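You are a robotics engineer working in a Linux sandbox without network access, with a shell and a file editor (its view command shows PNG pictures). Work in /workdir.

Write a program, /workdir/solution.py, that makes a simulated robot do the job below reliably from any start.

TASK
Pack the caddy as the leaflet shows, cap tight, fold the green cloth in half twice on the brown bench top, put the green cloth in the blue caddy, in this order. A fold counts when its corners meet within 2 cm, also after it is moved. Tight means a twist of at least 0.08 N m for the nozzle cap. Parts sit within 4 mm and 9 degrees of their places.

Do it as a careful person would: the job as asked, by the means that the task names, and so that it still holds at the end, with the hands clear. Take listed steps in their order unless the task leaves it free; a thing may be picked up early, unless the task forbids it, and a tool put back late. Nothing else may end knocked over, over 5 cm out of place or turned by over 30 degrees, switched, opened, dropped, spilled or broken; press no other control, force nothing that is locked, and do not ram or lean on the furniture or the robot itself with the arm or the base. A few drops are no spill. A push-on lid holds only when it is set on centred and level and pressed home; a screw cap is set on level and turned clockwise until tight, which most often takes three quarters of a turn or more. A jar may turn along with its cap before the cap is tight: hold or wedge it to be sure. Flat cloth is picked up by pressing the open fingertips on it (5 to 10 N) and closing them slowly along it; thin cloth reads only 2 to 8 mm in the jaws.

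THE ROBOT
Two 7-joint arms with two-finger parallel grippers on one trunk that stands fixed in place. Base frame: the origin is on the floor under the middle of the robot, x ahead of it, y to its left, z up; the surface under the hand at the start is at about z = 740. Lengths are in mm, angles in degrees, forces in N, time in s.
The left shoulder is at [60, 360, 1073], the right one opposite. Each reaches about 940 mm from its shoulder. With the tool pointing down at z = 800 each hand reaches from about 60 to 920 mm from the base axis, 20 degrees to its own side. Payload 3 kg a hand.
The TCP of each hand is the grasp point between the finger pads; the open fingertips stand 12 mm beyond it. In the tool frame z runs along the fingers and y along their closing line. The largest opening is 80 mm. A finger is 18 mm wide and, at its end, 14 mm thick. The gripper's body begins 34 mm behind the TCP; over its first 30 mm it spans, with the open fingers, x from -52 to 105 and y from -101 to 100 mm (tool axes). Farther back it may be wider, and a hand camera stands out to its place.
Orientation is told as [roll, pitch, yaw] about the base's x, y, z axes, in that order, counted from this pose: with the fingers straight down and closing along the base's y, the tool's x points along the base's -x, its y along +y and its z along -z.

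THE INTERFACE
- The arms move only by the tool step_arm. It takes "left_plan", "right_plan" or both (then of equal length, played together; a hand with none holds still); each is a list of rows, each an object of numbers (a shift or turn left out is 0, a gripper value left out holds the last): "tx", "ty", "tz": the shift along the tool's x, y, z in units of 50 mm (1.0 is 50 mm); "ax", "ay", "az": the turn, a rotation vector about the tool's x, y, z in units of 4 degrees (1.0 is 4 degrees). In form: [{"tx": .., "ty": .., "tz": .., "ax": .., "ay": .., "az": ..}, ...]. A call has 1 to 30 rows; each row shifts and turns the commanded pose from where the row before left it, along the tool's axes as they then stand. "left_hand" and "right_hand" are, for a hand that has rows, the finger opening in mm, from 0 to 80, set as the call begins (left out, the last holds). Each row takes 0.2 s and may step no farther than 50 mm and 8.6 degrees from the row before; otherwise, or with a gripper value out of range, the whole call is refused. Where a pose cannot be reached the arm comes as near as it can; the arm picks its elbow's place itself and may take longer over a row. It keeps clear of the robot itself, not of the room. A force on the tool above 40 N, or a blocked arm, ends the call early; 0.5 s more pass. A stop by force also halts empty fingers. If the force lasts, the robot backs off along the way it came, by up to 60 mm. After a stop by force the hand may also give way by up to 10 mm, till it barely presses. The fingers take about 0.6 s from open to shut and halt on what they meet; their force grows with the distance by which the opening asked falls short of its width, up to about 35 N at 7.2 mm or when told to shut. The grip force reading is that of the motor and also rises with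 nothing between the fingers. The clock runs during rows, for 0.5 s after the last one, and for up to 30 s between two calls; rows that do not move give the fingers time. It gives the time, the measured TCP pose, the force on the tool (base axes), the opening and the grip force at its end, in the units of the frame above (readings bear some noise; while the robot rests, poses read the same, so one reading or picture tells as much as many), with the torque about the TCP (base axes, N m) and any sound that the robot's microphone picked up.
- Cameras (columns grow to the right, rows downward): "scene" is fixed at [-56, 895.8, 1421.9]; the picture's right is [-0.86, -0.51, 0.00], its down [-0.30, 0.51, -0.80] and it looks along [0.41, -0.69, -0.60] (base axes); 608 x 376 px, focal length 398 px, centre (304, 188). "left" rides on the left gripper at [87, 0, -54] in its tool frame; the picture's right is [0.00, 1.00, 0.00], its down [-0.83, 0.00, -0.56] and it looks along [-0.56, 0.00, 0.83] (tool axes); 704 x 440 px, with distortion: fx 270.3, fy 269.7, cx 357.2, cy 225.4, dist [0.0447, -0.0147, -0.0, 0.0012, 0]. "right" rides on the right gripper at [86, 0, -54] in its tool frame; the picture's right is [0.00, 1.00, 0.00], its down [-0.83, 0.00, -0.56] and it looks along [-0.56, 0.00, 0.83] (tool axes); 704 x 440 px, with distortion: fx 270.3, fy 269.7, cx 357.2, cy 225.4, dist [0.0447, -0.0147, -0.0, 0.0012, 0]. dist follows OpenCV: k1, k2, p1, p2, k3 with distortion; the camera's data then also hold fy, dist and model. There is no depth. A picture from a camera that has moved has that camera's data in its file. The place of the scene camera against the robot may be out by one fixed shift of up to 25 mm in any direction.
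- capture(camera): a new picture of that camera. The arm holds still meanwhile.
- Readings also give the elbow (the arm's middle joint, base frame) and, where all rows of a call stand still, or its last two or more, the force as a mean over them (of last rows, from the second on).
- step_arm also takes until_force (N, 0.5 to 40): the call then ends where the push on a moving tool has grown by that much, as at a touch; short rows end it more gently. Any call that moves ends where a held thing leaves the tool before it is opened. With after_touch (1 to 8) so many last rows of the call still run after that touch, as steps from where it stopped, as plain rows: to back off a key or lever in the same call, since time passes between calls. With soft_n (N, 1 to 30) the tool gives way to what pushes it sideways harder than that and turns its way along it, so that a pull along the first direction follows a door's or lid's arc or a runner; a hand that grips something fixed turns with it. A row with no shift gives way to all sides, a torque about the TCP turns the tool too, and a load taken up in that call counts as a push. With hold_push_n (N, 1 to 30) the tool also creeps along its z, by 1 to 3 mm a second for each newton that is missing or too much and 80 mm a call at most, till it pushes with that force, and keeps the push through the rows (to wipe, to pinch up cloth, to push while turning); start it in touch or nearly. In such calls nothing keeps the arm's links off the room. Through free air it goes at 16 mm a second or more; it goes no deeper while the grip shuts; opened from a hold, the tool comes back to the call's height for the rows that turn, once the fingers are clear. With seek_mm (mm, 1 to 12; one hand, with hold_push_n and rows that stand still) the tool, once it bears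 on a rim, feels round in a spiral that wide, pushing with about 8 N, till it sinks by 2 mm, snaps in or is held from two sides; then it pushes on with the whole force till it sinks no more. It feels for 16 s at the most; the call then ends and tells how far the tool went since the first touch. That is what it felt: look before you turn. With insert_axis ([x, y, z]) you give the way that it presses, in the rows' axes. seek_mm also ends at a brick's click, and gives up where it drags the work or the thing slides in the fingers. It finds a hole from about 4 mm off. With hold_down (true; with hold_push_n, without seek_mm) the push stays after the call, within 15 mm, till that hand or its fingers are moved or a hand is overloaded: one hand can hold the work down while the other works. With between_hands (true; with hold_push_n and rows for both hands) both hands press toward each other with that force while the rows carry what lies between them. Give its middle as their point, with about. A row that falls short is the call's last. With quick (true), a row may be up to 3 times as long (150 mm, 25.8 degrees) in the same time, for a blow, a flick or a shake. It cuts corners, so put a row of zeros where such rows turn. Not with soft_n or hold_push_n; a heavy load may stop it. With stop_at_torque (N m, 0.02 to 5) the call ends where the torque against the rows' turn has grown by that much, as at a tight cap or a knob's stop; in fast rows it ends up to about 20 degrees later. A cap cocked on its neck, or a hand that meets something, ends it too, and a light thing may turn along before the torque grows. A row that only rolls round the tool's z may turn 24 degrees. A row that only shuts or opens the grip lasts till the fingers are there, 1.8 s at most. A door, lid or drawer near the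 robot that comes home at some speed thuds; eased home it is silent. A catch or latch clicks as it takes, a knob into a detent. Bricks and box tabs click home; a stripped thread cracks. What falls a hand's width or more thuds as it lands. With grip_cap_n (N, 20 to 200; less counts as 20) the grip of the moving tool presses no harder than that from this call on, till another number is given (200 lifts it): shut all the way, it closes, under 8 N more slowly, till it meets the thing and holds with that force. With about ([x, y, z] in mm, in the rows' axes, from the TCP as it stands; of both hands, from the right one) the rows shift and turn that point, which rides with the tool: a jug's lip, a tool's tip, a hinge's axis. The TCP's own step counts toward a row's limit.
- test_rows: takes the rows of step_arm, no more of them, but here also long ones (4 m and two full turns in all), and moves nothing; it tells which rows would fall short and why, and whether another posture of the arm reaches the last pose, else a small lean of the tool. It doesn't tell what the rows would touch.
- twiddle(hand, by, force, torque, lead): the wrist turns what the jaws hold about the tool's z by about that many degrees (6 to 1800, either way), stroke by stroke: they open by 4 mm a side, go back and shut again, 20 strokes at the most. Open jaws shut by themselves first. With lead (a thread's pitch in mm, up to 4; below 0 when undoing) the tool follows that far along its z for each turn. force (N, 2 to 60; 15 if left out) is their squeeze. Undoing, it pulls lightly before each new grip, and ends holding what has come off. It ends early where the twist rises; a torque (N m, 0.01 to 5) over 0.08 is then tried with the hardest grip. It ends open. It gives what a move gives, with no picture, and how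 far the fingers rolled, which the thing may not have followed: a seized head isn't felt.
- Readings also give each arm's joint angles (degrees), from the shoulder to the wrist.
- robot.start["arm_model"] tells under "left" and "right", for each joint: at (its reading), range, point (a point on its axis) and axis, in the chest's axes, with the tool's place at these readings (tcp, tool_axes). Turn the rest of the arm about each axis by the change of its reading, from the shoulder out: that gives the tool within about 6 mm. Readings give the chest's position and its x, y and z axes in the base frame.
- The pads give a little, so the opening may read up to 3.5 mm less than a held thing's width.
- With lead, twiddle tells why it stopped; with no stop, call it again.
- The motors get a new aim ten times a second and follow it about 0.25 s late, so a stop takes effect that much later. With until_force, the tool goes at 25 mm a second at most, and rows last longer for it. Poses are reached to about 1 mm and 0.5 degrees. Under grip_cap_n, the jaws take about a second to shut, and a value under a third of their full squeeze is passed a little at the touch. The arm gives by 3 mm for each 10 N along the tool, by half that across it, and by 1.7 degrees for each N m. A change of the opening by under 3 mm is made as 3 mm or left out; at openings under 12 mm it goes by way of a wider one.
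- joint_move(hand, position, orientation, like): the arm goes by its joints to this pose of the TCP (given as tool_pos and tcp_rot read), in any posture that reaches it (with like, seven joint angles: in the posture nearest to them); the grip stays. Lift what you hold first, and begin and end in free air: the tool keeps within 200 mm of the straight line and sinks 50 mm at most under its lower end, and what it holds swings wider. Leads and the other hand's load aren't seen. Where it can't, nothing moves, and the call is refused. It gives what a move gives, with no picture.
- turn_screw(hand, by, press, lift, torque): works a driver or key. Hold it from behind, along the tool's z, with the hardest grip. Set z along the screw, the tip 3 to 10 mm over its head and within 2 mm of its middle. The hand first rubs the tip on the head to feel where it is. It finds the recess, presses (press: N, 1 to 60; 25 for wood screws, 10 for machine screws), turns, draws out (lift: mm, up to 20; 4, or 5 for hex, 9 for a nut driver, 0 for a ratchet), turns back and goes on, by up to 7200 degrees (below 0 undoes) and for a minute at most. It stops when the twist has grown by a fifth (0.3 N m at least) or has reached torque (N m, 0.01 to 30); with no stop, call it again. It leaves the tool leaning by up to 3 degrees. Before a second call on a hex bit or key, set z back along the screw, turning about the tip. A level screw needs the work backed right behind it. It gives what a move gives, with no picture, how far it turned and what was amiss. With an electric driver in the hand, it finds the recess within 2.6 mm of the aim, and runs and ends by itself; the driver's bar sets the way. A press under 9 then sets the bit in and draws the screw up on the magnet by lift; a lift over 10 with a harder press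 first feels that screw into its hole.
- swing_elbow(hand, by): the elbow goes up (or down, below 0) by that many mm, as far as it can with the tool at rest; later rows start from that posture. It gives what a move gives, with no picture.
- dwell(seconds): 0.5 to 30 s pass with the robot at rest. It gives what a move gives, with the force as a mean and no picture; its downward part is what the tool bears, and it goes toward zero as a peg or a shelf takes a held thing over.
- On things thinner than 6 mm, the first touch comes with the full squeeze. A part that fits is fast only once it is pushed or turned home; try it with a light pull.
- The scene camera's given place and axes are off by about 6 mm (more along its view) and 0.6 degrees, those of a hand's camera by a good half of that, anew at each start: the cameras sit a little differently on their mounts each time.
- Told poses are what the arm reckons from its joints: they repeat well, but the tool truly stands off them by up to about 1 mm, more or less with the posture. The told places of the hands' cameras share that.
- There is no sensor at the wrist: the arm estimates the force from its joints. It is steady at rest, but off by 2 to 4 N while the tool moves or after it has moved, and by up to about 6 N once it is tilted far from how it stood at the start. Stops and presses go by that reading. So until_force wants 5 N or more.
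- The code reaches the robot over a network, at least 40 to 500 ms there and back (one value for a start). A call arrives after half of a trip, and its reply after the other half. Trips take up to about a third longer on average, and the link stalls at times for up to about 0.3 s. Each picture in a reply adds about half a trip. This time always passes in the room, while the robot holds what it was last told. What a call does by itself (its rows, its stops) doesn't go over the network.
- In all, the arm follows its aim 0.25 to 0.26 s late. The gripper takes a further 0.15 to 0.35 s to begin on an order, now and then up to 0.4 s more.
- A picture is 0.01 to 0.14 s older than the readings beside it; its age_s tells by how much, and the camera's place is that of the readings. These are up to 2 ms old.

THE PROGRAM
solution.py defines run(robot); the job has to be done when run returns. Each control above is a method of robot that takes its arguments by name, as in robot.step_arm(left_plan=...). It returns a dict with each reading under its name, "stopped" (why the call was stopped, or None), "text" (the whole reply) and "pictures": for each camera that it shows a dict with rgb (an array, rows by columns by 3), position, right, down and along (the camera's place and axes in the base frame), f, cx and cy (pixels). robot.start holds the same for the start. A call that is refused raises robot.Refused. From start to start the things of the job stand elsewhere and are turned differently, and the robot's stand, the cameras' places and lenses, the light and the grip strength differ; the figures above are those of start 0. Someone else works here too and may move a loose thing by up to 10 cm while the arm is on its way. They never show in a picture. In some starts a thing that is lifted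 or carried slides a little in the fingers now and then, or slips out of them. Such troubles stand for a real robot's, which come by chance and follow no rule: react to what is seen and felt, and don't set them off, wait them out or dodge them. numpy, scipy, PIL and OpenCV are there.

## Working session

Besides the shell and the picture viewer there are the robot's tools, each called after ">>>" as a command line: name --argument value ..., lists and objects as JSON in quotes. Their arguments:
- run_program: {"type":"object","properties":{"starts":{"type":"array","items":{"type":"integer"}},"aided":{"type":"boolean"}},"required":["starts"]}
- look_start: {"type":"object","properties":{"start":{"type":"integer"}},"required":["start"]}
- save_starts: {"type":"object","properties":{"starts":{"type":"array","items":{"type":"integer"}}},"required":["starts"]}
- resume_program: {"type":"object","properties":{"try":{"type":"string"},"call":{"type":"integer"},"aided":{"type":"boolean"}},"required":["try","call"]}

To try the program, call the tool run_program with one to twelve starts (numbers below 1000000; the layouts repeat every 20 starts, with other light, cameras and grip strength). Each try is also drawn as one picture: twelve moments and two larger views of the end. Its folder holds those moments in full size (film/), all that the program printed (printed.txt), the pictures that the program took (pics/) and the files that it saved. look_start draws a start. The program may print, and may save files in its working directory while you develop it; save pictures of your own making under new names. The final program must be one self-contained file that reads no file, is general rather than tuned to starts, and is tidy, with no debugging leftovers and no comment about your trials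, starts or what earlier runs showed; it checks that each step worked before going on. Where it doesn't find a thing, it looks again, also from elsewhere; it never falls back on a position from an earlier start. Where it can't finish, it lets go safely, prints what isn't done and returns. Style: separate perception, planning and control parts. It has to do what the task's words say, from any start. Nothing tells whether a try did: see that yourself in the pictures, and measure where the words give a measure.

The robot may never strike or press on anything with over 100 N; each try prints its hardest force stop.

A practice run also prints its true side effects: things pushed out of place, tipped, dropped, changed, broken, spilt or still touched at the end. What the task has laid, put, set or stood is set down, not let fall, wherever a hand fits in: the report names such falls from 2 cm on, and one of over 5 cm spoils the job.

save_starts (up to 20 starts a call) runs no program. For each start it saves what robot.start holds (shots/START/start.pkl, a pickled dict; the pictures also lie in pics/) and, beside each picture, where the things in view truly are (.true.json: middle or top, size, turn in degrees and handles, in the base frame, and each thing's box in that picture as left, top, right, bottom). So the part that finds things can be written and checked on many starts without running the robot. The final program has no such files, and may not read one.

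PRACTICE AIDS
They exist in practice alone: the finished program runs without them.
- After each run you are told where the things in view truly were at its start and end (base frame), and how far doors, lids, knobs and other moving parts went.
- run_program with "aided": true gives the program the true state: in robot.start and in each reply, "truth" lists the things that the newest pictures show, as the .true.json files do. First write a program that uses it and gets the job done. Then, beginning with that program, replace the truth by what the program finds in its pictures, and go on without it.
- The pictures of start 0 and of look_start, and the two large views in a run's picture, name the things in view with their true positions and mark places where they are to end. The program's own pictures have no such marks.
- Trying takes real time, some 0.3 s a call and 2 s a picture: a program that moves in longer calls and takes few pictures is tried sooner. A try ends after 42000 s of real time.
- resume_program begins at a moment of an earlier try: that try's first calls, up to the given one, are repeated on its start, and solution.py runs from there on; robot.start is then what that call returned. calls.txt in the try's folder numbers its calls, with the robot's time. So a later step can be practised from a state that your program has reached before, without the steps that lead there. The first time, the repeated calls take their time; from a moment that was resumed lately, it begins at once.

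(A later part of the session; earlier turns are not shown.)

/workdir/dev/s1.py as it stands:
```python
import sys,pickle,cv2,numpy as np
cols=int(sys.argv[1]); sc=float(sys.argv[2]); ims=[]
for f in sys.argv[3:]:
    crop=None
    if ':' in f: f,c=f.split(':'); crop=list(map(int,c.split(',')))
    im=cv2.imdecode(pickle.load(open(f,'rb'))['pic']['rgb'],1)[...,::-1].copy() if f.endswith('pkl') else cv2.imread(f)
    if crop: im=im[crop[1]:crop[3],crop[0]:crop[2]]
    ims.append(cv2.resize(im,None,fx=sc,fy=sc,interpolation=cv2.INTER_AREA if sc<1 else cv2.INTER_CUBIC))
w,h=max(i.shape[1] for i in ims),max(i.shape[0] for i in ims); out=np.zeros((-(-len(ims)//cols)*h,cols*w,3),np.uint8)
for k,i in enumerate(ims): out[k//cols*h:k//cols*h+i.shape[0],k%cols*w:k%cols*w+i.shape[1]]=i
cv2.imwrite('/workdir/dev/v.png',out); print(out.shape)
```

>>> run_program --starts '[220,221,222,223,224,225,226,227,228,229]' --aided true

```text
start 220: the program ran to its end; ended at 688 s after 331 calls; force stops 0; side effects: none; picture: runs/045_start220/film.png
truly, at the start (base frame, mm): square bottle middle [741.0, -323.0, 795.0], turned -169.0 degrees; round brush middle [453.0, -270.0, 808.0], turned -90.0 degrees; flat pencil middle [407.0, -270.0, 806.0], turned -90.0 degrees; clamp pad middle [301.0, -324.0, 770.0], turned -11.0 degrees; clamp pad middle [604.0, -280.0, 770.0], turned -74.0 degrees; nozzle cap middle [601.0, -163.0, 755.0], turned -84.0 degrees; green cloth middle [484.0, 323.0, 741.0], its own corners [[299.0, 512.0, 741.0], [262.0, 192.0, 741.0], [662.0, 142.0, 741.0], [698.0, 462.0, 741.0]], 100% lying open; brown bench top top [595.0, 135.0, 740.0], turned -90.0 degrees; blue caddy top [420.0, -25.0, 746.0], turned -90.0 degrees; blue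 caddy middle [420.0, -60.0, 761.0], turned -90.0 degrees; tip block middle [563.0, -390.0, 760.0], turned -90.0 degrees; leaflet middle [793.0, -24.0, 873.0], turned -90.0 degrees; green rib middle [371.0, -372.0, 761.0], turned -90.0 degrees; black rib middle [366.0, -409.0, 761.0], turned -90.0 degrees; red rib middle [377.0, -446.0, 761.0], turned -90.0 degrees; root block middle [578.0, -465.0, 757.0], turned -90.0 degrees
truly, at the end (base frame, mm): square bottle middle [513.0, -170.0, 801.0], turned -90.0 degrees; round brush middle [456.0, -171.0, 809.0], turned 58.0 degrees; flat pencil middle [413.0, -170.0, 807.0], turned -92.0 degrees; clamp pad middle [325.0, -171.0, 776.0], turned 90.0 degrees; clamp pad middle [371.0, -171.0, 776.0], turned 90.0 degrees; nozzle cap middle [513.0, -170.0, 862.0], turned 105.0 degrees; green cloth middle [484.0, 323.0, 741.0], its own corners [[299.0, 512.0, 741.0], [262.0, 192.0, 741.0], [662.0, 142.0, 741.0], [698.0, 462.0, 741.0]], 100% lying open; brown bench top top [595.0, 135.0, 740.0], turned -90.0 degrees; blue caddy top [420.0, -25.0, 746.0], turned -90.0 degrees; tip block middle [563.0, -390.0, 760.0], turned -90.0 degrees; clamp screw middle [587.0, 648.0, 831.0], turned -90.0 degrees; root block middle [578.0, -465.0, 757.0], turned -90.0 degrees; upright c-clamp middle [570.0, 648.0, 793.0], turned -90.0 degrees; clamp screw middle [587.0, 723.0, 831.0], turned -90.0 degrees; hinge bracket middle [548.0, -520.0, 754.0], turned -90.0 degrees; upright c-clamp middle [570.0, 723.0, 793.0], turned -90.0 degrees
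Packing: the caddy is not where it was
Packing: the caddy is not where it was
Packing: the caddy is not where it was
Packing: the caddy is not where it was

start 221: the program ran to its end; ended at 655 s after 253 calls; force stops 0; side effects: none; picture: runs/045_start221/film.png
truly, at the start (base frame, mm): square bottle middle [778.0, -301.0, 795.0], turned -111.0 degrees; round brush middle [603.0, -320.0, 808.0], turned -90.0 degrees; flat pencil middle [557.0, -320.0, 806.0], turned -90.0 degrees; clamp pad middle [699.0, -323.0, 770.0], turned 32.0 degrees; clamp pad middle [458.0, -361.0, 770.0], turned -160.0 degrees; nozzle cap middle [801.0, -199.0, 755.0], turned -70.0 degrees; green cloth middle [635.0, 307.0, 741.0], its own corners [[418.0, 459.0, 741.0], [441.0, 138.0, 741.0], [843.0, 162.0, 741.0], [820.0, 483.0, 741.0]], 100% lying open; brown bench top top [745.0, 85.0, 740.0], turned -90.0 degrees; blue caddy top [570.0, -75.0, 746.0], turned -90.0 degrees; green rib middle [521.0, -422.0, 761.0], turned -90.0 degrees; black rib middle [516.0, -459.0, 761.0], turned -90.0 degrees; blue caddy middle [570.0, -110.0, 761.0], turned -90.0 degrees; red rib middle [527.0, -496.0, 761.0], turned -90.0 degrees; blue rib middle [519.0, -533.0, 761.0], turned -90.0 degrees; tip block middle [713.0, -440.0, 760.0], turned -90.0 degrees; white rib middle [514.0, -570.0, 761.0], turned -90.0 degrees
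truly, at the end (base frame, mm): square bottle middle [663.0, -220.0, 801.0], turned 179.0 degrees; round brush middle [608.0, -219.0, 809.0], turned 58.0 degrees; clamp pad middle [521.0, -221.0, 776.0], turned 90.0 degrees; clamp pad middle [476.0, -221.0, 776.0], turned 91.0 degrees; nozzle cap middle [663.0, -220.0, 862.0], turned 67.0 degrees; green cloth middle [635.0, 307.0, 741.0], its own corners [[418.0, 459.0, 741.0], [441.0, 138.0, 741.0], [843.0, 162.0, 741.0], [820.0, 483.0, 741.0]], 100% lying open; brown bench top top [745.0, 85.0, 740.0], turned -90.0 degrees; blue caddy top [570.0, -75.0, 746.0], turned -90.0 degrees; tip block middle [713.0, -440.0, 760.0], turned -90.0 degrees; root block middle [728.0, -515.0, 757.0], turned -90.0 degrees; iron weight middle [505.0, 625.0, 770.0], turned -90.0 degrees; hinge bracket middle [698.0, -570.0, 754.0], turned -90.0 degrees; green rib middle [521.0, -422.0, 761.0], turned -90.0 degrees; black rib middle [516.0, -459.0, 761.0], turned -90.0 degrees; red rib middle [527.0, -496.0, 761.0], turned -90.0 degrees; clamp screw middle [737.0, 598.0, 831.0], turned -90.0 degrees
Packing: the cap has left the fingers
Packing: the held thing left the fingers
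Packing: the hand finds no way to take the cap
Packing: the hand met something on its way to the cap

start 222: the program ran to its end; ended at 813 s after 309 calls; force stops 0; side effects: none; picture: runs/045_start222/film.png
truly, at the start (base frame, mm): square bottle middle [754.0, -296.0, 795.0], turned 16.0 degrees; round brush middle [603.0, -320.0, 808.0], turned -90.0 degrees; flat pencil middle [557.0, -320.0, 806.0], turned -90.0 degrees; clamp pad middle [512.0, -320.0, 775.0], turned -90.0 degrees; clamp pad middle [468.0, -372.0, 770.0], turned 146.0 degrees; nozzle cap middle [837.0, -210.0, 755.0], turned 55.0 degrees; green cloth middle [640.0, 284.0, 741.0], its own corners [[447.0, 465.0, 741.0], [424.0, 144.0, 741.0], [825.0, 110.0, 741.0], [848.0, 431.0, 741.0]], 100% lying open; brown bench top top [745.0, 85.0, 740.0], turned -90.0 degrees; blue caddy top [570.0, -75.0, 746.0], turned -90.0 degrees; green rib middle [521.0, -422.0, 761.0], turned -90.0 degrees; tip block middle [712.0, -441.0, 760.0], turned -90.0 degrees; blue caddy middle [570.0, -110.0, 761.0], turned -90.0 degrees; black rib middle [516.0, -459.0, 761.0], turned -90.0 degrees; red rib middle [526.0, -496.0, 761.0], turned -90.0 degrees; root block middle [728.0, -515.0, 757.0], turned -90.0 degrees; blue rib middle [519.0, -533.0, 761.0], turned -90.0 degrees
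truly, at the end (base frame, mm): square bottle middle [664.0, -228.0, 801.0], turned -1.0 degrees; round brush middle [607.0, -228.0, 809.0], turned 59.0 degrees; flat pencil middle [564.0, -227.0, 807.0], turned -91.0 degrees; clamp pad middle [480.0, -325.0, 770.0], turned -109.0 degrees; clamp pad middle [468.0, -372.0, 770.0], turned 146.0 degrees; nozzle cap middle [664.0, -228.0, 862.0], turned -105.0 degrees; green cloth middle [640.0, 284.0, 741.0], its own corners [[447.0, 465.0, 741.0], [424.0, 144.0, 741.0], [825.0, 110.0, 741.0], [848.0, 431.0, 741.0]], 100% lying open; brown bench top top [745.0, 85.0, 740.0], turned -90.0 degrees; blue caddy top [572.0, -82.0, 746.0], turned -91.0 degrees; tip block middle [712.0, -441.0, 760.0], turned -90.0 degrees; root block middle [728.0, -515.0, 757.0], turned -90.0 degrees; hinge bracket middle [698.0, -570.0, 754.0], turned -90.0 degrees; green rib middle [521.0, -422.0, 761.0], turned -90.0 degrees; black rib middle [516.0, -459.0, 761.0], turned -90.0 degrees; red rib middle [526.0, -496.0, 761.0], turned -90.0 degrees; clamp screw middle [737.0, 598.0, 831.0], turned -90.0 degrees
Packing: the fingers did not close on the cap
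Packing: the first pad does not go in
Packing: the first pad is not to be seen
Packing: the first pad is not to be seen
Packing: the first pad is not to be seen
Packing: the first pad is not to be seen
Packing: the first pad is not to be seen
Packing: the first pad is not to be seen

start 223: the program ran to its end; ended at 641 s after 328 calls; force stops 0; side effects: none; picture: runs/045_start223/film.png
truly, at the start (base frame, mm): square bottle middle [709.0, -182.0, 795.0], turned 178.0 degrees; round brush middle [553.0, -320.0, 808.0], turned -90.0 degrees; flat pencil middle [507.0, -320.0, 806.0], turned -90.0 degrees; clamp pad middle [523.0, -282.0, 770.0], turned 5.0 degrees; clamp pad middle [417.0, -320.0, 775.0], turned -90.0 degrees; nozzle cap middle [757.0, -294.0, 755.0], turned -111.0 degrees; green cloth middle [595.0, 295.0, 741.0], its own corners [[363.0, 421.0, 741.0], [421.0, 105.0, 741.0], [818.0, 174.0, 741.0], [759.0, 490.0, 741.0]], 100% lying open; brown bench top top [695.0, 85.0, 740.0], turned -90.0 degrees; blue caddy top [520.0, -75.0, 746.0], turned -90.0 degrees; yellow rib middle [474.0, -607.0, 761.0], turned -90.0 degrees; white rib middle [464.0, -570.0, 761.0], turned -90.0 degrees; blue rib middle [469.0, -533.0, 761.0], turned -90.0 degrees; main spar middle [395.0, -850.0, 758.0], turned -90.0 degrees; red rib middle [477.0, -496.0, 761.0], turned -90.0 degrees; hinge spar middle [439.0, -850.0, 758.0], turned -90.0 degrees; black rib middle [466.0, -459.0, 761.0], turned -90.0 degrees
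truly, at the end (base frame, mm): square bottle middle [614.0, -219.0, 801.0], turned 90.0 degrees; round brush middle [553.0, -320.0, 808.0], turned -90.0 degrees; flat pencil middle [507.0, -320.0, 806.0], turned -90.0 degrees; clamp pad middle [523.0, -282.0, 770.0], turned 5.0 degrees; clamp pad middle [417.0, -320.0, 775.0], turned -90.0 degrees; nozzle cap middle [519.0, -79.0, 760.0], turned 151.0 degrees; green cloth middle [595.0, 295.0, 741.0], its own corners [[363.0, 421.0, 741.0], [421.0, 105.0, 741.0], [818.0, 174.0, 741.0], [759.0, 490.0, 741.0]], 100% lying open; brown bench top top [695.0, 85.0, 740.0], turned -90.0 degrees; blue caddy top [520.0, -75.0, 746.0], turned -90.0 degrees; clamp screw middle [687.0, 598.0, 831.0], turned -90.0 degrees; blue caddy middle [520.0, -110.0, 761.0], turned -90.0 degrees; iron weight middle [455.0, 625.0, 770.0], turned -90.0 degrees; upright c-clamp middle [670.0, 598.0, 793.0], turned -90.0 degrees; star knob middle [555.0, 630.0, 750.0], turned -90.0 degrees; clamp screw middle [687.0, 673.0, 831.0], turned -90.0 degrees; upright c-clamp middle [670.0, 673.0, 793.0], turned -90.0 degrees
Packing: the caddy is not where it was
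Packing: the caddy is not where it was
Packing: the caddy is not where it was
Packing: the caddy is not where it was
Packing: the caddy is not where it was
Packing: the caddy is not where it was
Packing: the caddy is not where it was
Packing: the caddy is not where it was

start 224: the program ran to its end; ended at 394 s after 165 calls; force stops 0; side effects: none; picture: runs/045_start224/film.png
truly, at the start (base frame, mm): square bottle middle [689.0, -251.0, 795.0], turned 81.0 degrees; round brush middle [503.0, -370.0, 808.0], turned -90.0 degrees; flat pencil middle [457.0, -370.0, 806.0], turned -90.0 degrees; clamp pad middle [427.0, -416.0, 770.0], turned -167.0 degrees; clamp pad middle [551.0, -407.0, 770.0], turned -173.0 degrees; nozzle cap middle [645.0, -338.0, 755.0], turned 26.0 degrees; green cloth middle [557.0, 244.0, 741.0], its own corners [[376.0, 436.0, 741.0], [333.0, 117.0, 741.0], [731.0, 59.0, 741.0], [774.0, 378.0, 741.0]], 100% lying open; brown bench top top [645.0, 35.0, 740.0], turned -90.0 degrees; blue caddy top [470.0, -125.0, 746.0], turned -90.0 degrees; green rib middle [421.0, -472.0, 761.0], turned -90.0 degrees; tip block middle [612.0, -491.0, 760.0], turned -90.0 degrees; black rib middle [416.0, -509.0, 761.0], turned -90.0 degrees; red rib middle [426.0, -546.0, 761.0], turned -90.0 degrees; blue caddy middle [470.0, -160.0, 761.0], turned -90.0 degrees; blue rib middle [419.0, -583.0, 761.0], turned -90.0 degrees; root block middle [628.0, -565.0, 757.0], turned -90.0 degrees
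truly, at the end (base frame, mm): square bottle middle [563.0, -270.0, 801.0], turned 90.0 degrees; round brush middle [507.0, -270.0, 809.0], turned 64.0 degrees; flat pencil middle [463.0, -270.0, 807.0], turned -90.0 degrees; clamp pad middle [420.0, -270.0, 776.0], turned -90.0 degrees; clamp pad middle [375.0, -270.0, 776.0], turned -90.0 degrees; nozzle cap middle [563.0, -270.0, 862.0], turned -28.0 degrees; green cloth middle [557.0, 244.0, 741.0], its own corners [[376.0, 436.0, 741.0], [333.0, 117.0, 741.0], [731.0, 59.0, 741.0], [774.0, 378.0, 741.0]], 100% lying open; brown bench top top [645.0, 35.0, 740.0], turned -90.0 degrees; blue caddy top [470.0, -125.0, 746.0], turned -90.0 degrees; green rib middle [421.0, -472.0, 761.0], turned -90.0 degrees; clamp screw middle [637.0, 548.0, 831.0], turned -90.0 degrees; black rib middle [416.0, -509.0, 761.0], turned -90.0 degrees; tip block middle [612.0, -491.0, 760.0], turned -90.0 degrees; red rib middle [426.0, -546.0, 761.0], turned -90.0 degrees; clamp screw middle [637.0, 623.0, 831.0], turned -90.0 degrees; blue rib middle [419.0, -583.0, 761.0], turned -90.0 degrees

start 225: the program ran to its end; ended at 673 s after 365 calls; force stops 0; side effects: none; picture: runs/045_start225/film.png
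truly, at the start (base frame, mm): square bottle middle [686.0, -365.0, 795.0], turned -167.0 degrees; round brush middle [553.0, -370.0, 808.0], turned -90.0 degrees; flat pencil middle [507.0, -370.0, 806.0], turned -90.0 degrees; clamp pad middle [735.0, -253.0, 770.0], turned 56.0 degrees; clamp pad middle [360.0, -320.0, 770.0], turned -119.0 degrees; nozzle cap middle [609.0, -365.0, 755.0], turned -21.0 degrees; green cloth middle [602.0, 249.0, 741.0], its own corners [[359.0, 354.0, 741.0], [446.0, 45.0, 741.0], [835.0, 148.0, 741.0], [748.0, 458.0, 741.0]], 100% lying open; brown bench top top [695.0, 35.0, 740.0], turned -90.0 degrees; blue caddy top [520.0, -125.0, 746.0], turned -90.0 degrees; blue caddy middle [520.0, -160.0, 761.0], turned -90.0 degrees; green rib middle [471.0, -472.0, 761.0], turned -90.0 degrees; black rib middle [466.0, -509.0, 761.0], turned -90.0 degrees; red rib middle [477.0, -546.0, 761.0], turned -90.0 degrees; tip block middle [663.0, -490.0, 760.0], turned -90.0 degrees; blue rib middle [469.0, -583.0, 761.0], turned -90.0 degrees
truly, at the end (base frame, mm): square bottle middle [613.0, -270.0, 801.0], turned -180.0 degrees; round brush middle [553.0, -370.0, 808.0], turned -90.0 degrees; flat pencil middle [507.0, -370.0, 806.0], turned -90.0 degrees; clamp pad middle [735.0, -253.0, 770.0], turned 56.0 degrees; clamp pad middle [360.0, -320.0, 770.0], turned -119.0 degrees; nozzle cap middle [523.0, -131.0, 760.0], turned -89.0 degrees; green cloth middle [602.0, 249.0, 741.0], its own corners [[359.0, 354.0, 741.0], [446.0, 45.0, 741.0], [835.0, 148.0, 741.0], [748.0, 458.0, 741.0]], 100% lying open; brown bench top top [695.0, 35.0, 740.0], turned -90.0 degrees; blue caddy top [520.0, -125.0, 746.0], turned -90.0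 degrees; iron weight middle [455.0, 575.0, 770.0], turned -90.0 degrees; clamp screw middle [687.0, 548.0, 831.0], turned -90.0 degrees; blue caddy middle [520.0, -160.0, 761.0], turned -90.0 degrees; clamp screw middle [687.0, 623.0, 831.0], turned -90.0 degrees; star knob middle [555.0, 580.0, 750.0], turned -90.0 degrees; upright c-clamp middle [670.0, 548.0, 793.0], turned -90.0 degrees; upright c-clamp middle [670.0, 623.0, 793.0], turned -90.0 degrees
Packing: the caddy is not where it was
Packing: the caddy is not where it was
Packing: the caddy is not where it was
Packing: the caddy is not where it was
Packing: the caddy is not where it was
Packing: the caddy is not where it was
Packing: the caddy is not where it was
Packing: the caddy is not where it was

start 226: the program ran to its end; ended at 680 s after 250 calls; force stops 1, the hardest at 40 N; side effects: none; picture: runs/045_start226/film.png
truly, at the start (base frame, mm): square bottle middle [671.0, -266.0, 795.0], turned 62.0 degrees; round brush middle [553.0, -270.0, 808.0], turned -90.0 degrees; flat pencil middle [507.0, -270.0, 806.0], turned -90.0 degrees; clamp pad middle [760.0, -288.0, 770.0], turned -23.0 degrees; clamp pad middle [562.0, -349.0, 746.0], turned 22.0 degrees; nozzle cap middle [749.0, -201.0, 755.0], turned -135.0 degrees; green cloth middle [571.0, 364.0, 741.0], its own corners [[386.0, 553.0, 741.0], [349.0, 234.0, 741.0], [748.0, 183.0, 741.0], [785.0, 502.0, 741.0]], 100% lying open; brown bench top top [695.0, 135.0, 740.0], turned -90.0 degrees; blue caddy top [520.0, -25.0, 746.0], turned -90.0 degrees; hinge spar middle [439.0, -800.0, 758.0], turned -90.0 degrees; main spar middle [395.0, -800.0, 758.0], turned -90.0 degrees; yellow rib middle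 [474.0, -557.0, 761.0], turned -90.0 degrees; white rib middle [464.0, -520.0, 761.0], turned -90.0 degrees; blue rib middle [469.0, -483.0, 761.0], turned -90.0 degrees; hinge bracket middle [648.0, -566.0, 754.0], turned -90.0 degrees; red rib middle [477.0, -446.0, 761.0], turned -90.0 degrees
truly, at the end (base frame, mm): square bottle middle [613.0, -170.0, 801.0], turned 89.0 degrees; round brush middle [557.0, -170.0, 809.0], turned 49.0 degrees; flat pencil middle [450.0, -260.0, 771.0], turned -107.0 degrees; clamp pad middle [760.0, -288.0, 770.0], turned -23.0 degrees; clamp pad middle [562.0, -349.0, 746.0], turned 22.0 degrees; nozzle cap middle [613.0, -170.0, 862.0], turned 94.0 degrees; green cloth middle [571.0, 364.0, 741.0], its own corners [[386.0, 553.0, 741.0], [349.0, 234.0, 741.0], [748.0, 183.0, 741.0], [785.0, 502.0, 741.0]], 100% lying open; brown bench top top [695.0, 135.0, 740.0], turned -90.0 degrees; blue caddy top [520.0, -25.0, 746.0], turned -90.0 degrees; tip block middle [663.0, -390.0, 760.0], turned -90.0 degrees; root block middle [678.0, -465.0, 757.0], turned -90.0 degrees; clamp screw middle [687.0, 648.0, 831.0], turned -90.0 degrees; hinge bracket middle [648.0, -520.0, 754.0], turned -90.0 degrees; upright c-clamp middle [670.0, 648.0, 793.0], turned -90.0 degrees; star knob middle [555.0, 680.0, 750.0], turned -90.0 degrees; green rib middle [471.0, -372.0, 761.0], turned -90.0 degrees
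Packing: stopped in row 5 (right hand): the force on the tool passed its limit at 40 N (the readings are from after the stop); the commanded pose is now the measured one
Packing: the cap is not to be seen
Packing: the cap is not to be seen
Packing: the cap is not to be seen
Packing: the cap is not to be seen
Packing: the cap is not to be seen
Packing: the cap is not to be seen
Packing: the cap is not to be seen

start 227: the program ran to its end; ended at 484 s after 198 calls; force stops 0; side effects: none; picture: runs/045_start227/film.png
truly, at the start (base frame, mm): square bottle middle [681.0, -424.0, 795.0], turned -179.0 degrees; round brush middle [503.0, -420.0, 808.0], turned -90.0 degrees; flat pencil middle [457.0, -420.0, 806.0], turned -90.0 degrees; clamp pad middle [312.0, -386.0, 770.0], turned -76.0 degrees; clamp pad middle [664.0, -269.0, 770.0], turned 138.0 degrees; nozzle cap middle [662.0, -332.0, 755.0], turned -161.0 degrees; green cloth middle [566.0, 160.0, 741.0], its own corners [[352.0, 316.0, 741.0], [369.0, -5.0, 741.0], [771.0, 11.0, 741.0], [755.0, 332.0, 741.0]], 100% lying open; brown bench top top [645.0, -15.0, 740.0], turned -90.0 degrees; blue caddy top [470.0, -175.0, 746.0], turned -90.0 degrees; blue caddy middle [470.0, -210.0, 761.0], turned -90.0 degrees; green rib middle [421.0, -522.0, 761.0], turned -90.0 degrees; tip block middle [613.0, -540.0, 760.0], turned -90.0 degrees; black rib middle [416.0, -559.0, 761.0], turned -90.0 degrees; red rib middle [427.0, -596.0, 761.0], turned -90.0 degrees; root block middle [628.0, -615.0, 757.0], turned -90.0 degrees; leaflet middle [850.0, -230.0, 873.0], turned -89.0 degrees
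truly, at the end (base frame, mm): square bottle middle [563.0, -321.0, 801.0], turned -180.0 degrees; round brush middle [506.0, -319.0, 809.0], turned 42.0 degrees; flat pencil middle [463.0, -320.0, 807.0], turned -90.0 degrees; clamp pad middle [376.0, -320.0, 776.0], turned 90.0 degrees; clamp pad middle [421.0, -320.0, 776.0], turned 90.0 degrees; nozzle cap middle [563.0, -321.0, 862.0], turned 107.0 degrees; green cloth middle [566.0, 160.0, 741.0], its own corners [[352.0, 316.0, 741.0], [369.0, -5.0, 741.0], [771.0, 11.0, 741.0], [755.0, 332.0, 741.0]], 100% lying open; brown bench top top [645.0, -15.0, 740.0], turned -90.0 degrees; blue caddy top [470.0, -175.0, 746.0], turned -90.0 degrees; green rib middle [421.0, -522.0, 761.0], turned -90.0 degrees; clamp screw middle [637.0, 498.0, 831.0], turned -90.0 degrees; tip block middle [613.0, -540.0, 760.0], turned -90.0 degrees; black rib middle [416.0, -559.0, 761.0], turned -90.0 degrees; clamp screw middle [637.0, 573.0, 831.0], turned -90.0 degrees; red rib middle [427.0, -596.0, 761.0], turned -90.0 degrees; blue rib middle [419.0, -633.0, 761.0], turned -90.0 degrees

start 228: the program ran to its end; ended at 607 s after 307 calls; force stops 0; side effects: none; picture: runs/045_start228/film.png
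truly, at the start (base frame, mm): square bottle middle [622.0, -328.0, 795.0], turned 139.0 degrees; round brush middle [553.0, -320.0, 808.0], turned -90.0 degrees; flat pencil middle [507.0, -320.0, 806.0], turned -90.0 degrees; clamp pad middle [462.0, -320.0, 775.0], turned -90.0 degrees; clamp pad middle [417.0, -320.0, 775.0], turned -90.0 degrees; nozzle cap middle [703.0, -308.0, 755.0], turned -151.0 degrees; green cloth middle [591.0, 295.0, 741.0], its own corners [[380.0, 455.0, 741.0], [391.0, 133.0, 741.0], [793.0, 142.0, 741.0], [782.0, 463.0, 741.0]], 100% lying open; brown bench top top [695.0, 85.0, 740.0], turned -90.0 degrees; blue caddy top [520.0, -75.0, 746.0], turned -90.0 degrees; green rib middle [471.0, -422.0, 761.0], turned -90.0 degrees; black rib middle [466.0, -459.0, 761.0], turned -90.0 degrees; blue caddy middle [520.0, -110.0, 761.0], turned -90.0 degrees; red rib middle [477.0, -496.0, 761.0], turned -90.0 degrees; blue rib middle [469.0, -533.0, 761.0], turned -90.0 degrees; tip block middle [663.0, -440.0, 760.0], turned -90.0 degrees; white rib middle [464.0, -570.0, 761.0], turned -90.0 degrees
truly, at the end (base frame, mm): square bottle middle [614.0, -220.0, 801.0], turned 180.0 degrees; clamp pad middle [417.0, -320.0, 775.0], turned -90.0 degrees; nozzle cap middle [512.0, -70.0, 760.0], turned -6.0 degrees; green cloth middle [591.0, 295.0, 741.0], its own corners [[380.0, 455.0, 741.0], [391.0, 133.0, 741.0], [793.0, 142.0, 741.0], [782.0, 463.0, 741.0]], 100% lying open; brown bench top top [695.0, 85.0, 740.0], turned -90.0 degrees; blue caddy top [520.0, -75.0, 746.0], turned -90.0 degrees; clamp screw middle [687.0, 598.0, 831.0], turned -90.0 degrees; iron weight middle [455.0, 625.0, 770.0], turned -90.0 degrees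; blue caddy middle [520.0, -110.0, 761.0], turned -90.0 degrees; upright c-clamp middle [670.0, 598.0, 793.0], turned -90.0 degrees; star knob middle [555.0, 630.0, 750.0], turned -90.0 degrees; clamp screw middle [687.0, 673.0, 831.0], turned -90.0 degrees; upright c-clamp middle [670.0, 673.0, 793.0], turned -90.0 degrees; locating dowel middle [411.0, 720.0, 765.0], turned -90.0 degrees; star knob middle [555.0, 705.0, 750.0], turned -90.0 degrees; locating dowel middle [411.0, 765.0, 765.0], turned -90.0 degrees
Packing: the cap is not where it was
Packing: the caddy is not where it was
Packing: the caddy is not where it was
Packing: the caddy is not where it was
Packing: the caddy is not where it was
Packing: the caddy is not where it was
Packing: the caddy is not where it was
Packing: the caddy is not where it was

start 229: the program ran to its end; ended at 979 s after 391 calls; force stops 0; side effects: none; picture: runs/045_start229/film.png
truly, at the start (base frame, mm): square bottle middle [748.0, -346.0, 795.0], turned 155.0 degrees; round brush middle [553.0, -420.0, 808.0], turned -90.0 degrees; flat pencil middle [507.0, -420.0, 806.0], turned -90.0 degrees; clamp pad middle [674.0, -438.0, 770.0], turned 41.0 degrees; clamp pad middle [361.0, -397.0, 770.0], turned 22.0 degrees; nozzle cap middle [616.0, -399.0, 755.0], turned -90.0 degrees; green cloth middle [574.0, 139.0, 741.0], its own corners [[383.0, 322.0, 741.0], [356.0, 2.0, 741.0], [757.0, -37.0, 741.0], [784.0, 284.0, 741.0]], 100% lying open; brown bench top top [695.0, -15.0, 740.0], turned -90.0 degrees; blue caddy top [520.0, -175.0, 746.0], turned -90.0 degrees; green rib middle [471.0, -522.0, 761.0], turned -90.0 degrees; black rib middle [466.0, -559.0, 761.0], turned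 -90.0 degrees; red rib middle [477.0, -596.0, 761.0], turned -90.0 degrees; blue rib middle [469.0, -633.0, 761.0], turned -90.0 degrees; tip block middle [663.0, -540.0, 760.0], turned -90.0 degrees; blue caddy middle [520.0, -210.0, 761.0], turned -90.0 degrees; white rib middle [464.0, -670.0, 761.0], turned -90.0 degrees
truly, at the end (base frame, mm): square bottle middle [613.0, -320.0, 801.0], turned 179.0 degrees; round brush middle [557.0, -319.0, 809.0], turned 120.0 degrees; flat pencil middle [514.0, -320.0, 807.0], turned -90.0 degrees; clamp pad middle [470.0, -318.0, 776.0], turned 90.0 degrees; clamp pad middle [425.0, -320.0, 776.0], turned 90.0 degrees; nozzle cap middle [613.0, -320.0, 862.0], turned 89.0 degrees; green cloth middle [574.0, 139.0, 741.0], its own corners [[383.0, 322.0, 741.0], [356.0, 2.0, 741.0], [757.0, -37.0, 741.0], [784.0, 284.0, 741.0]], 100% lying open; brown bench top top [695.0, -15.0, 740.0], turned -90.0 degrees; blue caddy top [520.0, -174.0, 746.0], turned -90.0 degrees; green rib middle [471.0, -522.0, 761.0], turned -90.0 degrees; black rib middle [466.0, -559.0, 761.0], turned -90.0 degrees; tip block middle [663.0, -540.0, 760.0], turned -90.0 degrees; red rib middle [477.0, -596.0, 761.0], turned -90.0 degrees; iron weight middle [455.0, 525.0, 770.0], turned -90.0 degrees; blue rib middle [469.0, -633.0, 761.0], turned -90.0 degrees; clamp screw middle [687.0, 498.0, 831.0], turned -90.0 degrees
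Packing: the cap is not where it was
Packing: the caddy is not where it was
Packing: the caddy is not where it was
Packing: the caddy is not where it was
Packing: the caddy is not where it was
Packing: the hand finds no way to take the brush
```

```bash
cd /workdir; for s in 220 223 225 228 229; do echo == $s; egrep '^(refit caddy|calibrate|== )' runs/045_start$s/log.txt | sed -E 's/\[[0-9.]+s\]//; s/ +/ /g; s/ true.*//' | cut -c1-110 | head -14; done
```

```text
== 220
calibrate [-0.2 -0.2 0.1] [-0.22, -0.2, 0.0] [420.3 -60.9 739.8]/[0.1 0. ] q0.77 
== TAKE bottle
refit caddy [421.1 -61.4 739.5]/[0. 0.1] q0.82 err [ 1.1 -1.3 -0.5]
refit caddy [420.5 -60.8 739.5]/[0.1 0.1] q0.89 err [ 0.5 -0.7 -0.5]
== TAKE cap
refit caddy [419.8 -60.5 740.1]/[0.1 0.1] q0.84 err [-0.2 -0.4 0.1]
== TAKE cap
refit caddy [419.4 -60.2 740.1]/[0.4 0.1] q0.66 err [-0.6 -0.2 0.1]
refit caddy [419.4 -60.2 740.1]/[0.4 0.1] q0.00 err [-0.6 -0.2 0.1]
== RECOVER the caddy is not where it was
calibrate [-0.2 -0.4 -0.5] [-0.23, -0.12, 0.09] [420.5 -60.5 740.1]/[-0.1 0. ] q0.77 
== TAKE cap
refit caddy [419.7 -59.9 740.1]/[0.3 0. ] q0.67 err [-0.3 0.1 0.1]
refit caddy [419.7 -59.9 740.1]/[0.3 0. ] q0.00 err [-0.3 0.1 0.1]
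== 223
calibrate [-0.6 0.2 -0.2] [0.14, -0.37, -0.08] [ 520.2 -109.6 739.1]/[0.2 0. ] q0.69 
== TAKE bottle
refit caddy [ 519.7 -110.2 739.2]/[0.3 0. ] q0.76 err [-0.3 -0.2 -0.8]
refit caddy [ 519.3 -109.8 739.3]/[0.3 0.1] q0.72 err [-0.7 0.3 -0.7]
== TAKE cap
refit caddy [ 520.2 -109.2 739.7]/[0.2 0.1] q0.79 err [ 0.2 0.8 -0.3]
== TAKE cap
refit caddy [ 519.6 -108.3 739.7]/[0.1 0.1] q0.62 err [-0.4 1.7 -0.3]
refit caddy [ 519.6 -108.3 739.7]/[0.1 0.1] q0.00 err [-0.4 1.7 -0.3]
== RECOVER the caddy is not where it was
calibrate [-0.4 1.1 -0.5] [0.25, -0.34, -0.03] [ 519.9 -109.3 739.7]/[0.2 0. ] q0.69 
== TAKE cap
refit caddy [ 518.3 -108.7 739.7]/[0.4 0. ] q0.66 err [-1.7 1.3 -0.3]
refit caddy [ 518.3 -108.7 739.7]/[0.4 0. ] q0.00 err [-1.7 1.3 -0.3]
== 225
calibrate [-4.4 -0.4 -1.3] [-0.33, -0.23, -0.34] [ 518.7 -160.7 738.7]/[0.4 0. ] q0.77 
== TAKE bottle
refit caddy [ 521.1 -159.3 738.8]/[0.5 0. ] q0.88 err [ 1.1 0.7 -1.2]
== TAKE cap
refit caddy [ 519.4 -158.9 739.3]/[0.3 0.1] q0.87 err [-0.6 1.1 -0.7]
== TAKE bottle
refit caddy [ 518.5 -161.1 739.2]/[0.5 0.1] q0.86 err [-1.5 -1.2 -0.8]
refit caddy [ 518.1 -160. 739.5]/[0.4 0.1] q0.83 err [-1.9 -0.1 -0.5]
== TAKE cap
refit caddy [ 518.2 -162.3 739.5]/[2.1 0.1] q0.52 err [-1.8 -2.3 -0.5]
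refit caddy [ 517.5 -163.2 739.5]/[0.4 0.1] q0.26 err [-2.5 -3.2 -0.5]
== RECOVER the caddy is not where it was
calibrate [-4.3 -0.2 -1.5] [-0.3, -0.21, -0.04] [ 519.2 -160.2 739.8]/[0.1 0. ] q0.76 
== TAKE cap
== 228
calibrate [-1.6 0.2 5.6] [0.09, 0.23, 0.02] [ 519.7 -109.5 739.8]/[-0.1 0. ] q0.80 
== TAKE bottle
refit caddy [ 520.2 -110. 739.6]/[-0.1 0. ] q0.84 err [ 0.2 0.1 -0.4]
refit caddy [ 520.3 -109.6 740.1]/[-0.1 0.1] q0.88 err [0.3 0.4 0.1]
== TAKE cap
refit caddy [ 519.2 -110.2 739.8]/[-0.1 0. ] q0.88 err [-0.8 -0.2 -0.2]
== TAKE cap
== RECOVER the cap is not where it was
calibrate [-1.9 -0. 6.1] [0.06, 0.27, -0.17] [ 519.5 -109.9 739.1]/[0.1 0. ] q0.78 
== TAKE cap
refit caddy [ 518.6 -110. 739.1]/[0.2 0. ] q0.71 err [-1.4 0. -0.9]
refit caddy [ 518.6 -110. 739.1]/[0.2 0. ] q0.00 err [-1.4 0. -0.9]
== RECOVER the caddy is not where it was
calibrate [-1. -0. 5.3] [0.05, 0.17, -0.04] [ 519.4 -109.6 739.7]/[-0. 0.] q0.80 
== 229
calibrate [-1.3 0.3 -6.2] [-0.15, -0.24, -0.15] [ 519.4 -208.4 738.4]/[0.1 0. ] q0.82 
== TAKE brush
refit caddy [ 519.5 -208.9 738. ]/[0. 0.1] q0.92 err [-0.5 1.1 -2. ]
== TAKE cap
refit caddy [ 519.5 -208.1 738.6]/[0.1 0.1] q0.88 err [-0.6 1.9 -1.4]
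== TAKE bottle
refit caddy [ 519.2 -208.5 738.6]/[0. 0.1] q0.93 err [-0.9 1.5 -1.4]
refit caddy [ 518.8 -208.3 739. ]/[0.1 0.2] q0.91 err [-1.2 1.6 -1. ]
== TAKE cap
== RECOVER the cap is not where it was
calibrate [-1.4 0.5 -6.3] [-0.13, -0.23, -0.16] [ 519.4 -208.4 738.6]/[0.1 0. ] q0.82 
== TAKE cap
refit caddy [ 519. -208. 738.6]/[0.6 0. ] q0.68 err [-1. 2. -1.4]
refit caddy [ 519. -207.2 738.6]/[0.1 0. ] q0.40 err [-1. 2.7 -1.4]
```

```bash
cd /workdir && for s in 220 223 225 228 229; do grep -B1 -m1 -E '^refit caddy.* q0\.[0-3]|^refit caddy.* q0\.4[0-4]' runs/045_start$s/log.txt | head -1;  grep -B30 -m1 -E '^refit caddy.* q0\.[0-3]|^refit caddy.* q0\.4[0-4]' runs/045_start$s/log.txt | grep ^direct | tail -1; done; for s in 228 229; do grep -B6 -m1 'RECOVER the cap is not where' runs/045_start$s/log.txt | cut -c1-170; done
```

```text
   #66 pic v017 step>set_on>aim_at>look
direct n27 c19 w30/48 (90,0) (105,-90) rows True [1.7s]
   #66 pic v017 step>set_on>aim_at>look
direct n22 c19 w30/48 (59,0) (105,-90) rows True [1.9s]
   #85 pic v021 step>set_on>aim_at>look
direct n35 c18 w30/48 (-180,20) (150,-70) rows True [2.1s]
   #82 pic v023 step>set_on>aim_at>look
direct n32 c20 w30/48 (84,0) (105,-90) rows True [1.9s]
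   #103 pic v027 step>set_on>aim_at>look
direct n31 c19 w30/48 (90,0) (104,-90) rows True [2.0s]
   #53 step_ t141(417) enter  r [520.2, -62.9, 1050.5] [0.3, 0.0, 89.8] F[-0.6, -0.9, -0.4] w50.3 q[-9, 2, 43, 120, -1, 59, -56] 
   #54 step_ t143(421) take  r [519.7, -62.6, 831.6] [0.3, 0.0, 89.9] F[-1.2, -0.3, 0.2] w47.3 q[0, 27, 31, 126, -25, 33, -40] 
   #55 pic v014 step>set_on>take>sight>look
refit cap [519.7 -54.8 761.2]/[-90.4  90. ] q0.11 err [ 4.6 -2.8  1.2] true [515.0, -72.0, 760.0] yaw -6.0 tilt 90 [0.0s]
refit cap [515.6 -52.4 761.2]/[-87.8  90. ] q0.35 err [ 1.4 -0.4  1.2] true [515.0, -72.0, 760.0] yaw -6.0 tilt 90 [0.0s]
!! take Trouble the cap is not where it was
== RECOVER the cap is not where it was
   #74 step_ t204(671) enter  r [518.6, -198.1, 1050.2] [0.3, 29.8, -90.0] F[0.6, -1.4, 0.7] w53.0 q[5, -11, 6, 137, 38, 54, 78] 
   #75 step_ t207(677) take  r [519.5, -197.8, 819.9] [0.3, 30.0, -89.7] F[0.6, -0.7, -0.6] w48.0 q[6, 19, 10, 138, 62, 30, 48] 
   #76 pic v018 step>set_on>take>sight>look
refit cap [ 517.7 -155.4  759. ]/[-86.5  90. ] q0.30 err [-8.1  0.7 -1. ] true [527.0, -176.0, 760.0] yaw 0.0 tilt 90 [0.0s]
refit cap [ 517.7 -155.4  759. ]/[-86.3  90. ] q0.32 err [-8.   0.6 -1. ] true [527.0, -176.0, 760.0] yaw 0.0 tilt 90 [0.0s]
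!! take Trouble the cap is not where it was
== RECOVER the cap is not where it was
```

```bash
cd /workdir && python3 dev/s1.py 3 0.72 runs/045_start220/v01[67].pkl runs/045_start225/v02[01].pkl runs/045_start228/v014.pkl runs/045_start229/v018.pkl
```

```text
(634, 1521, 3)
```

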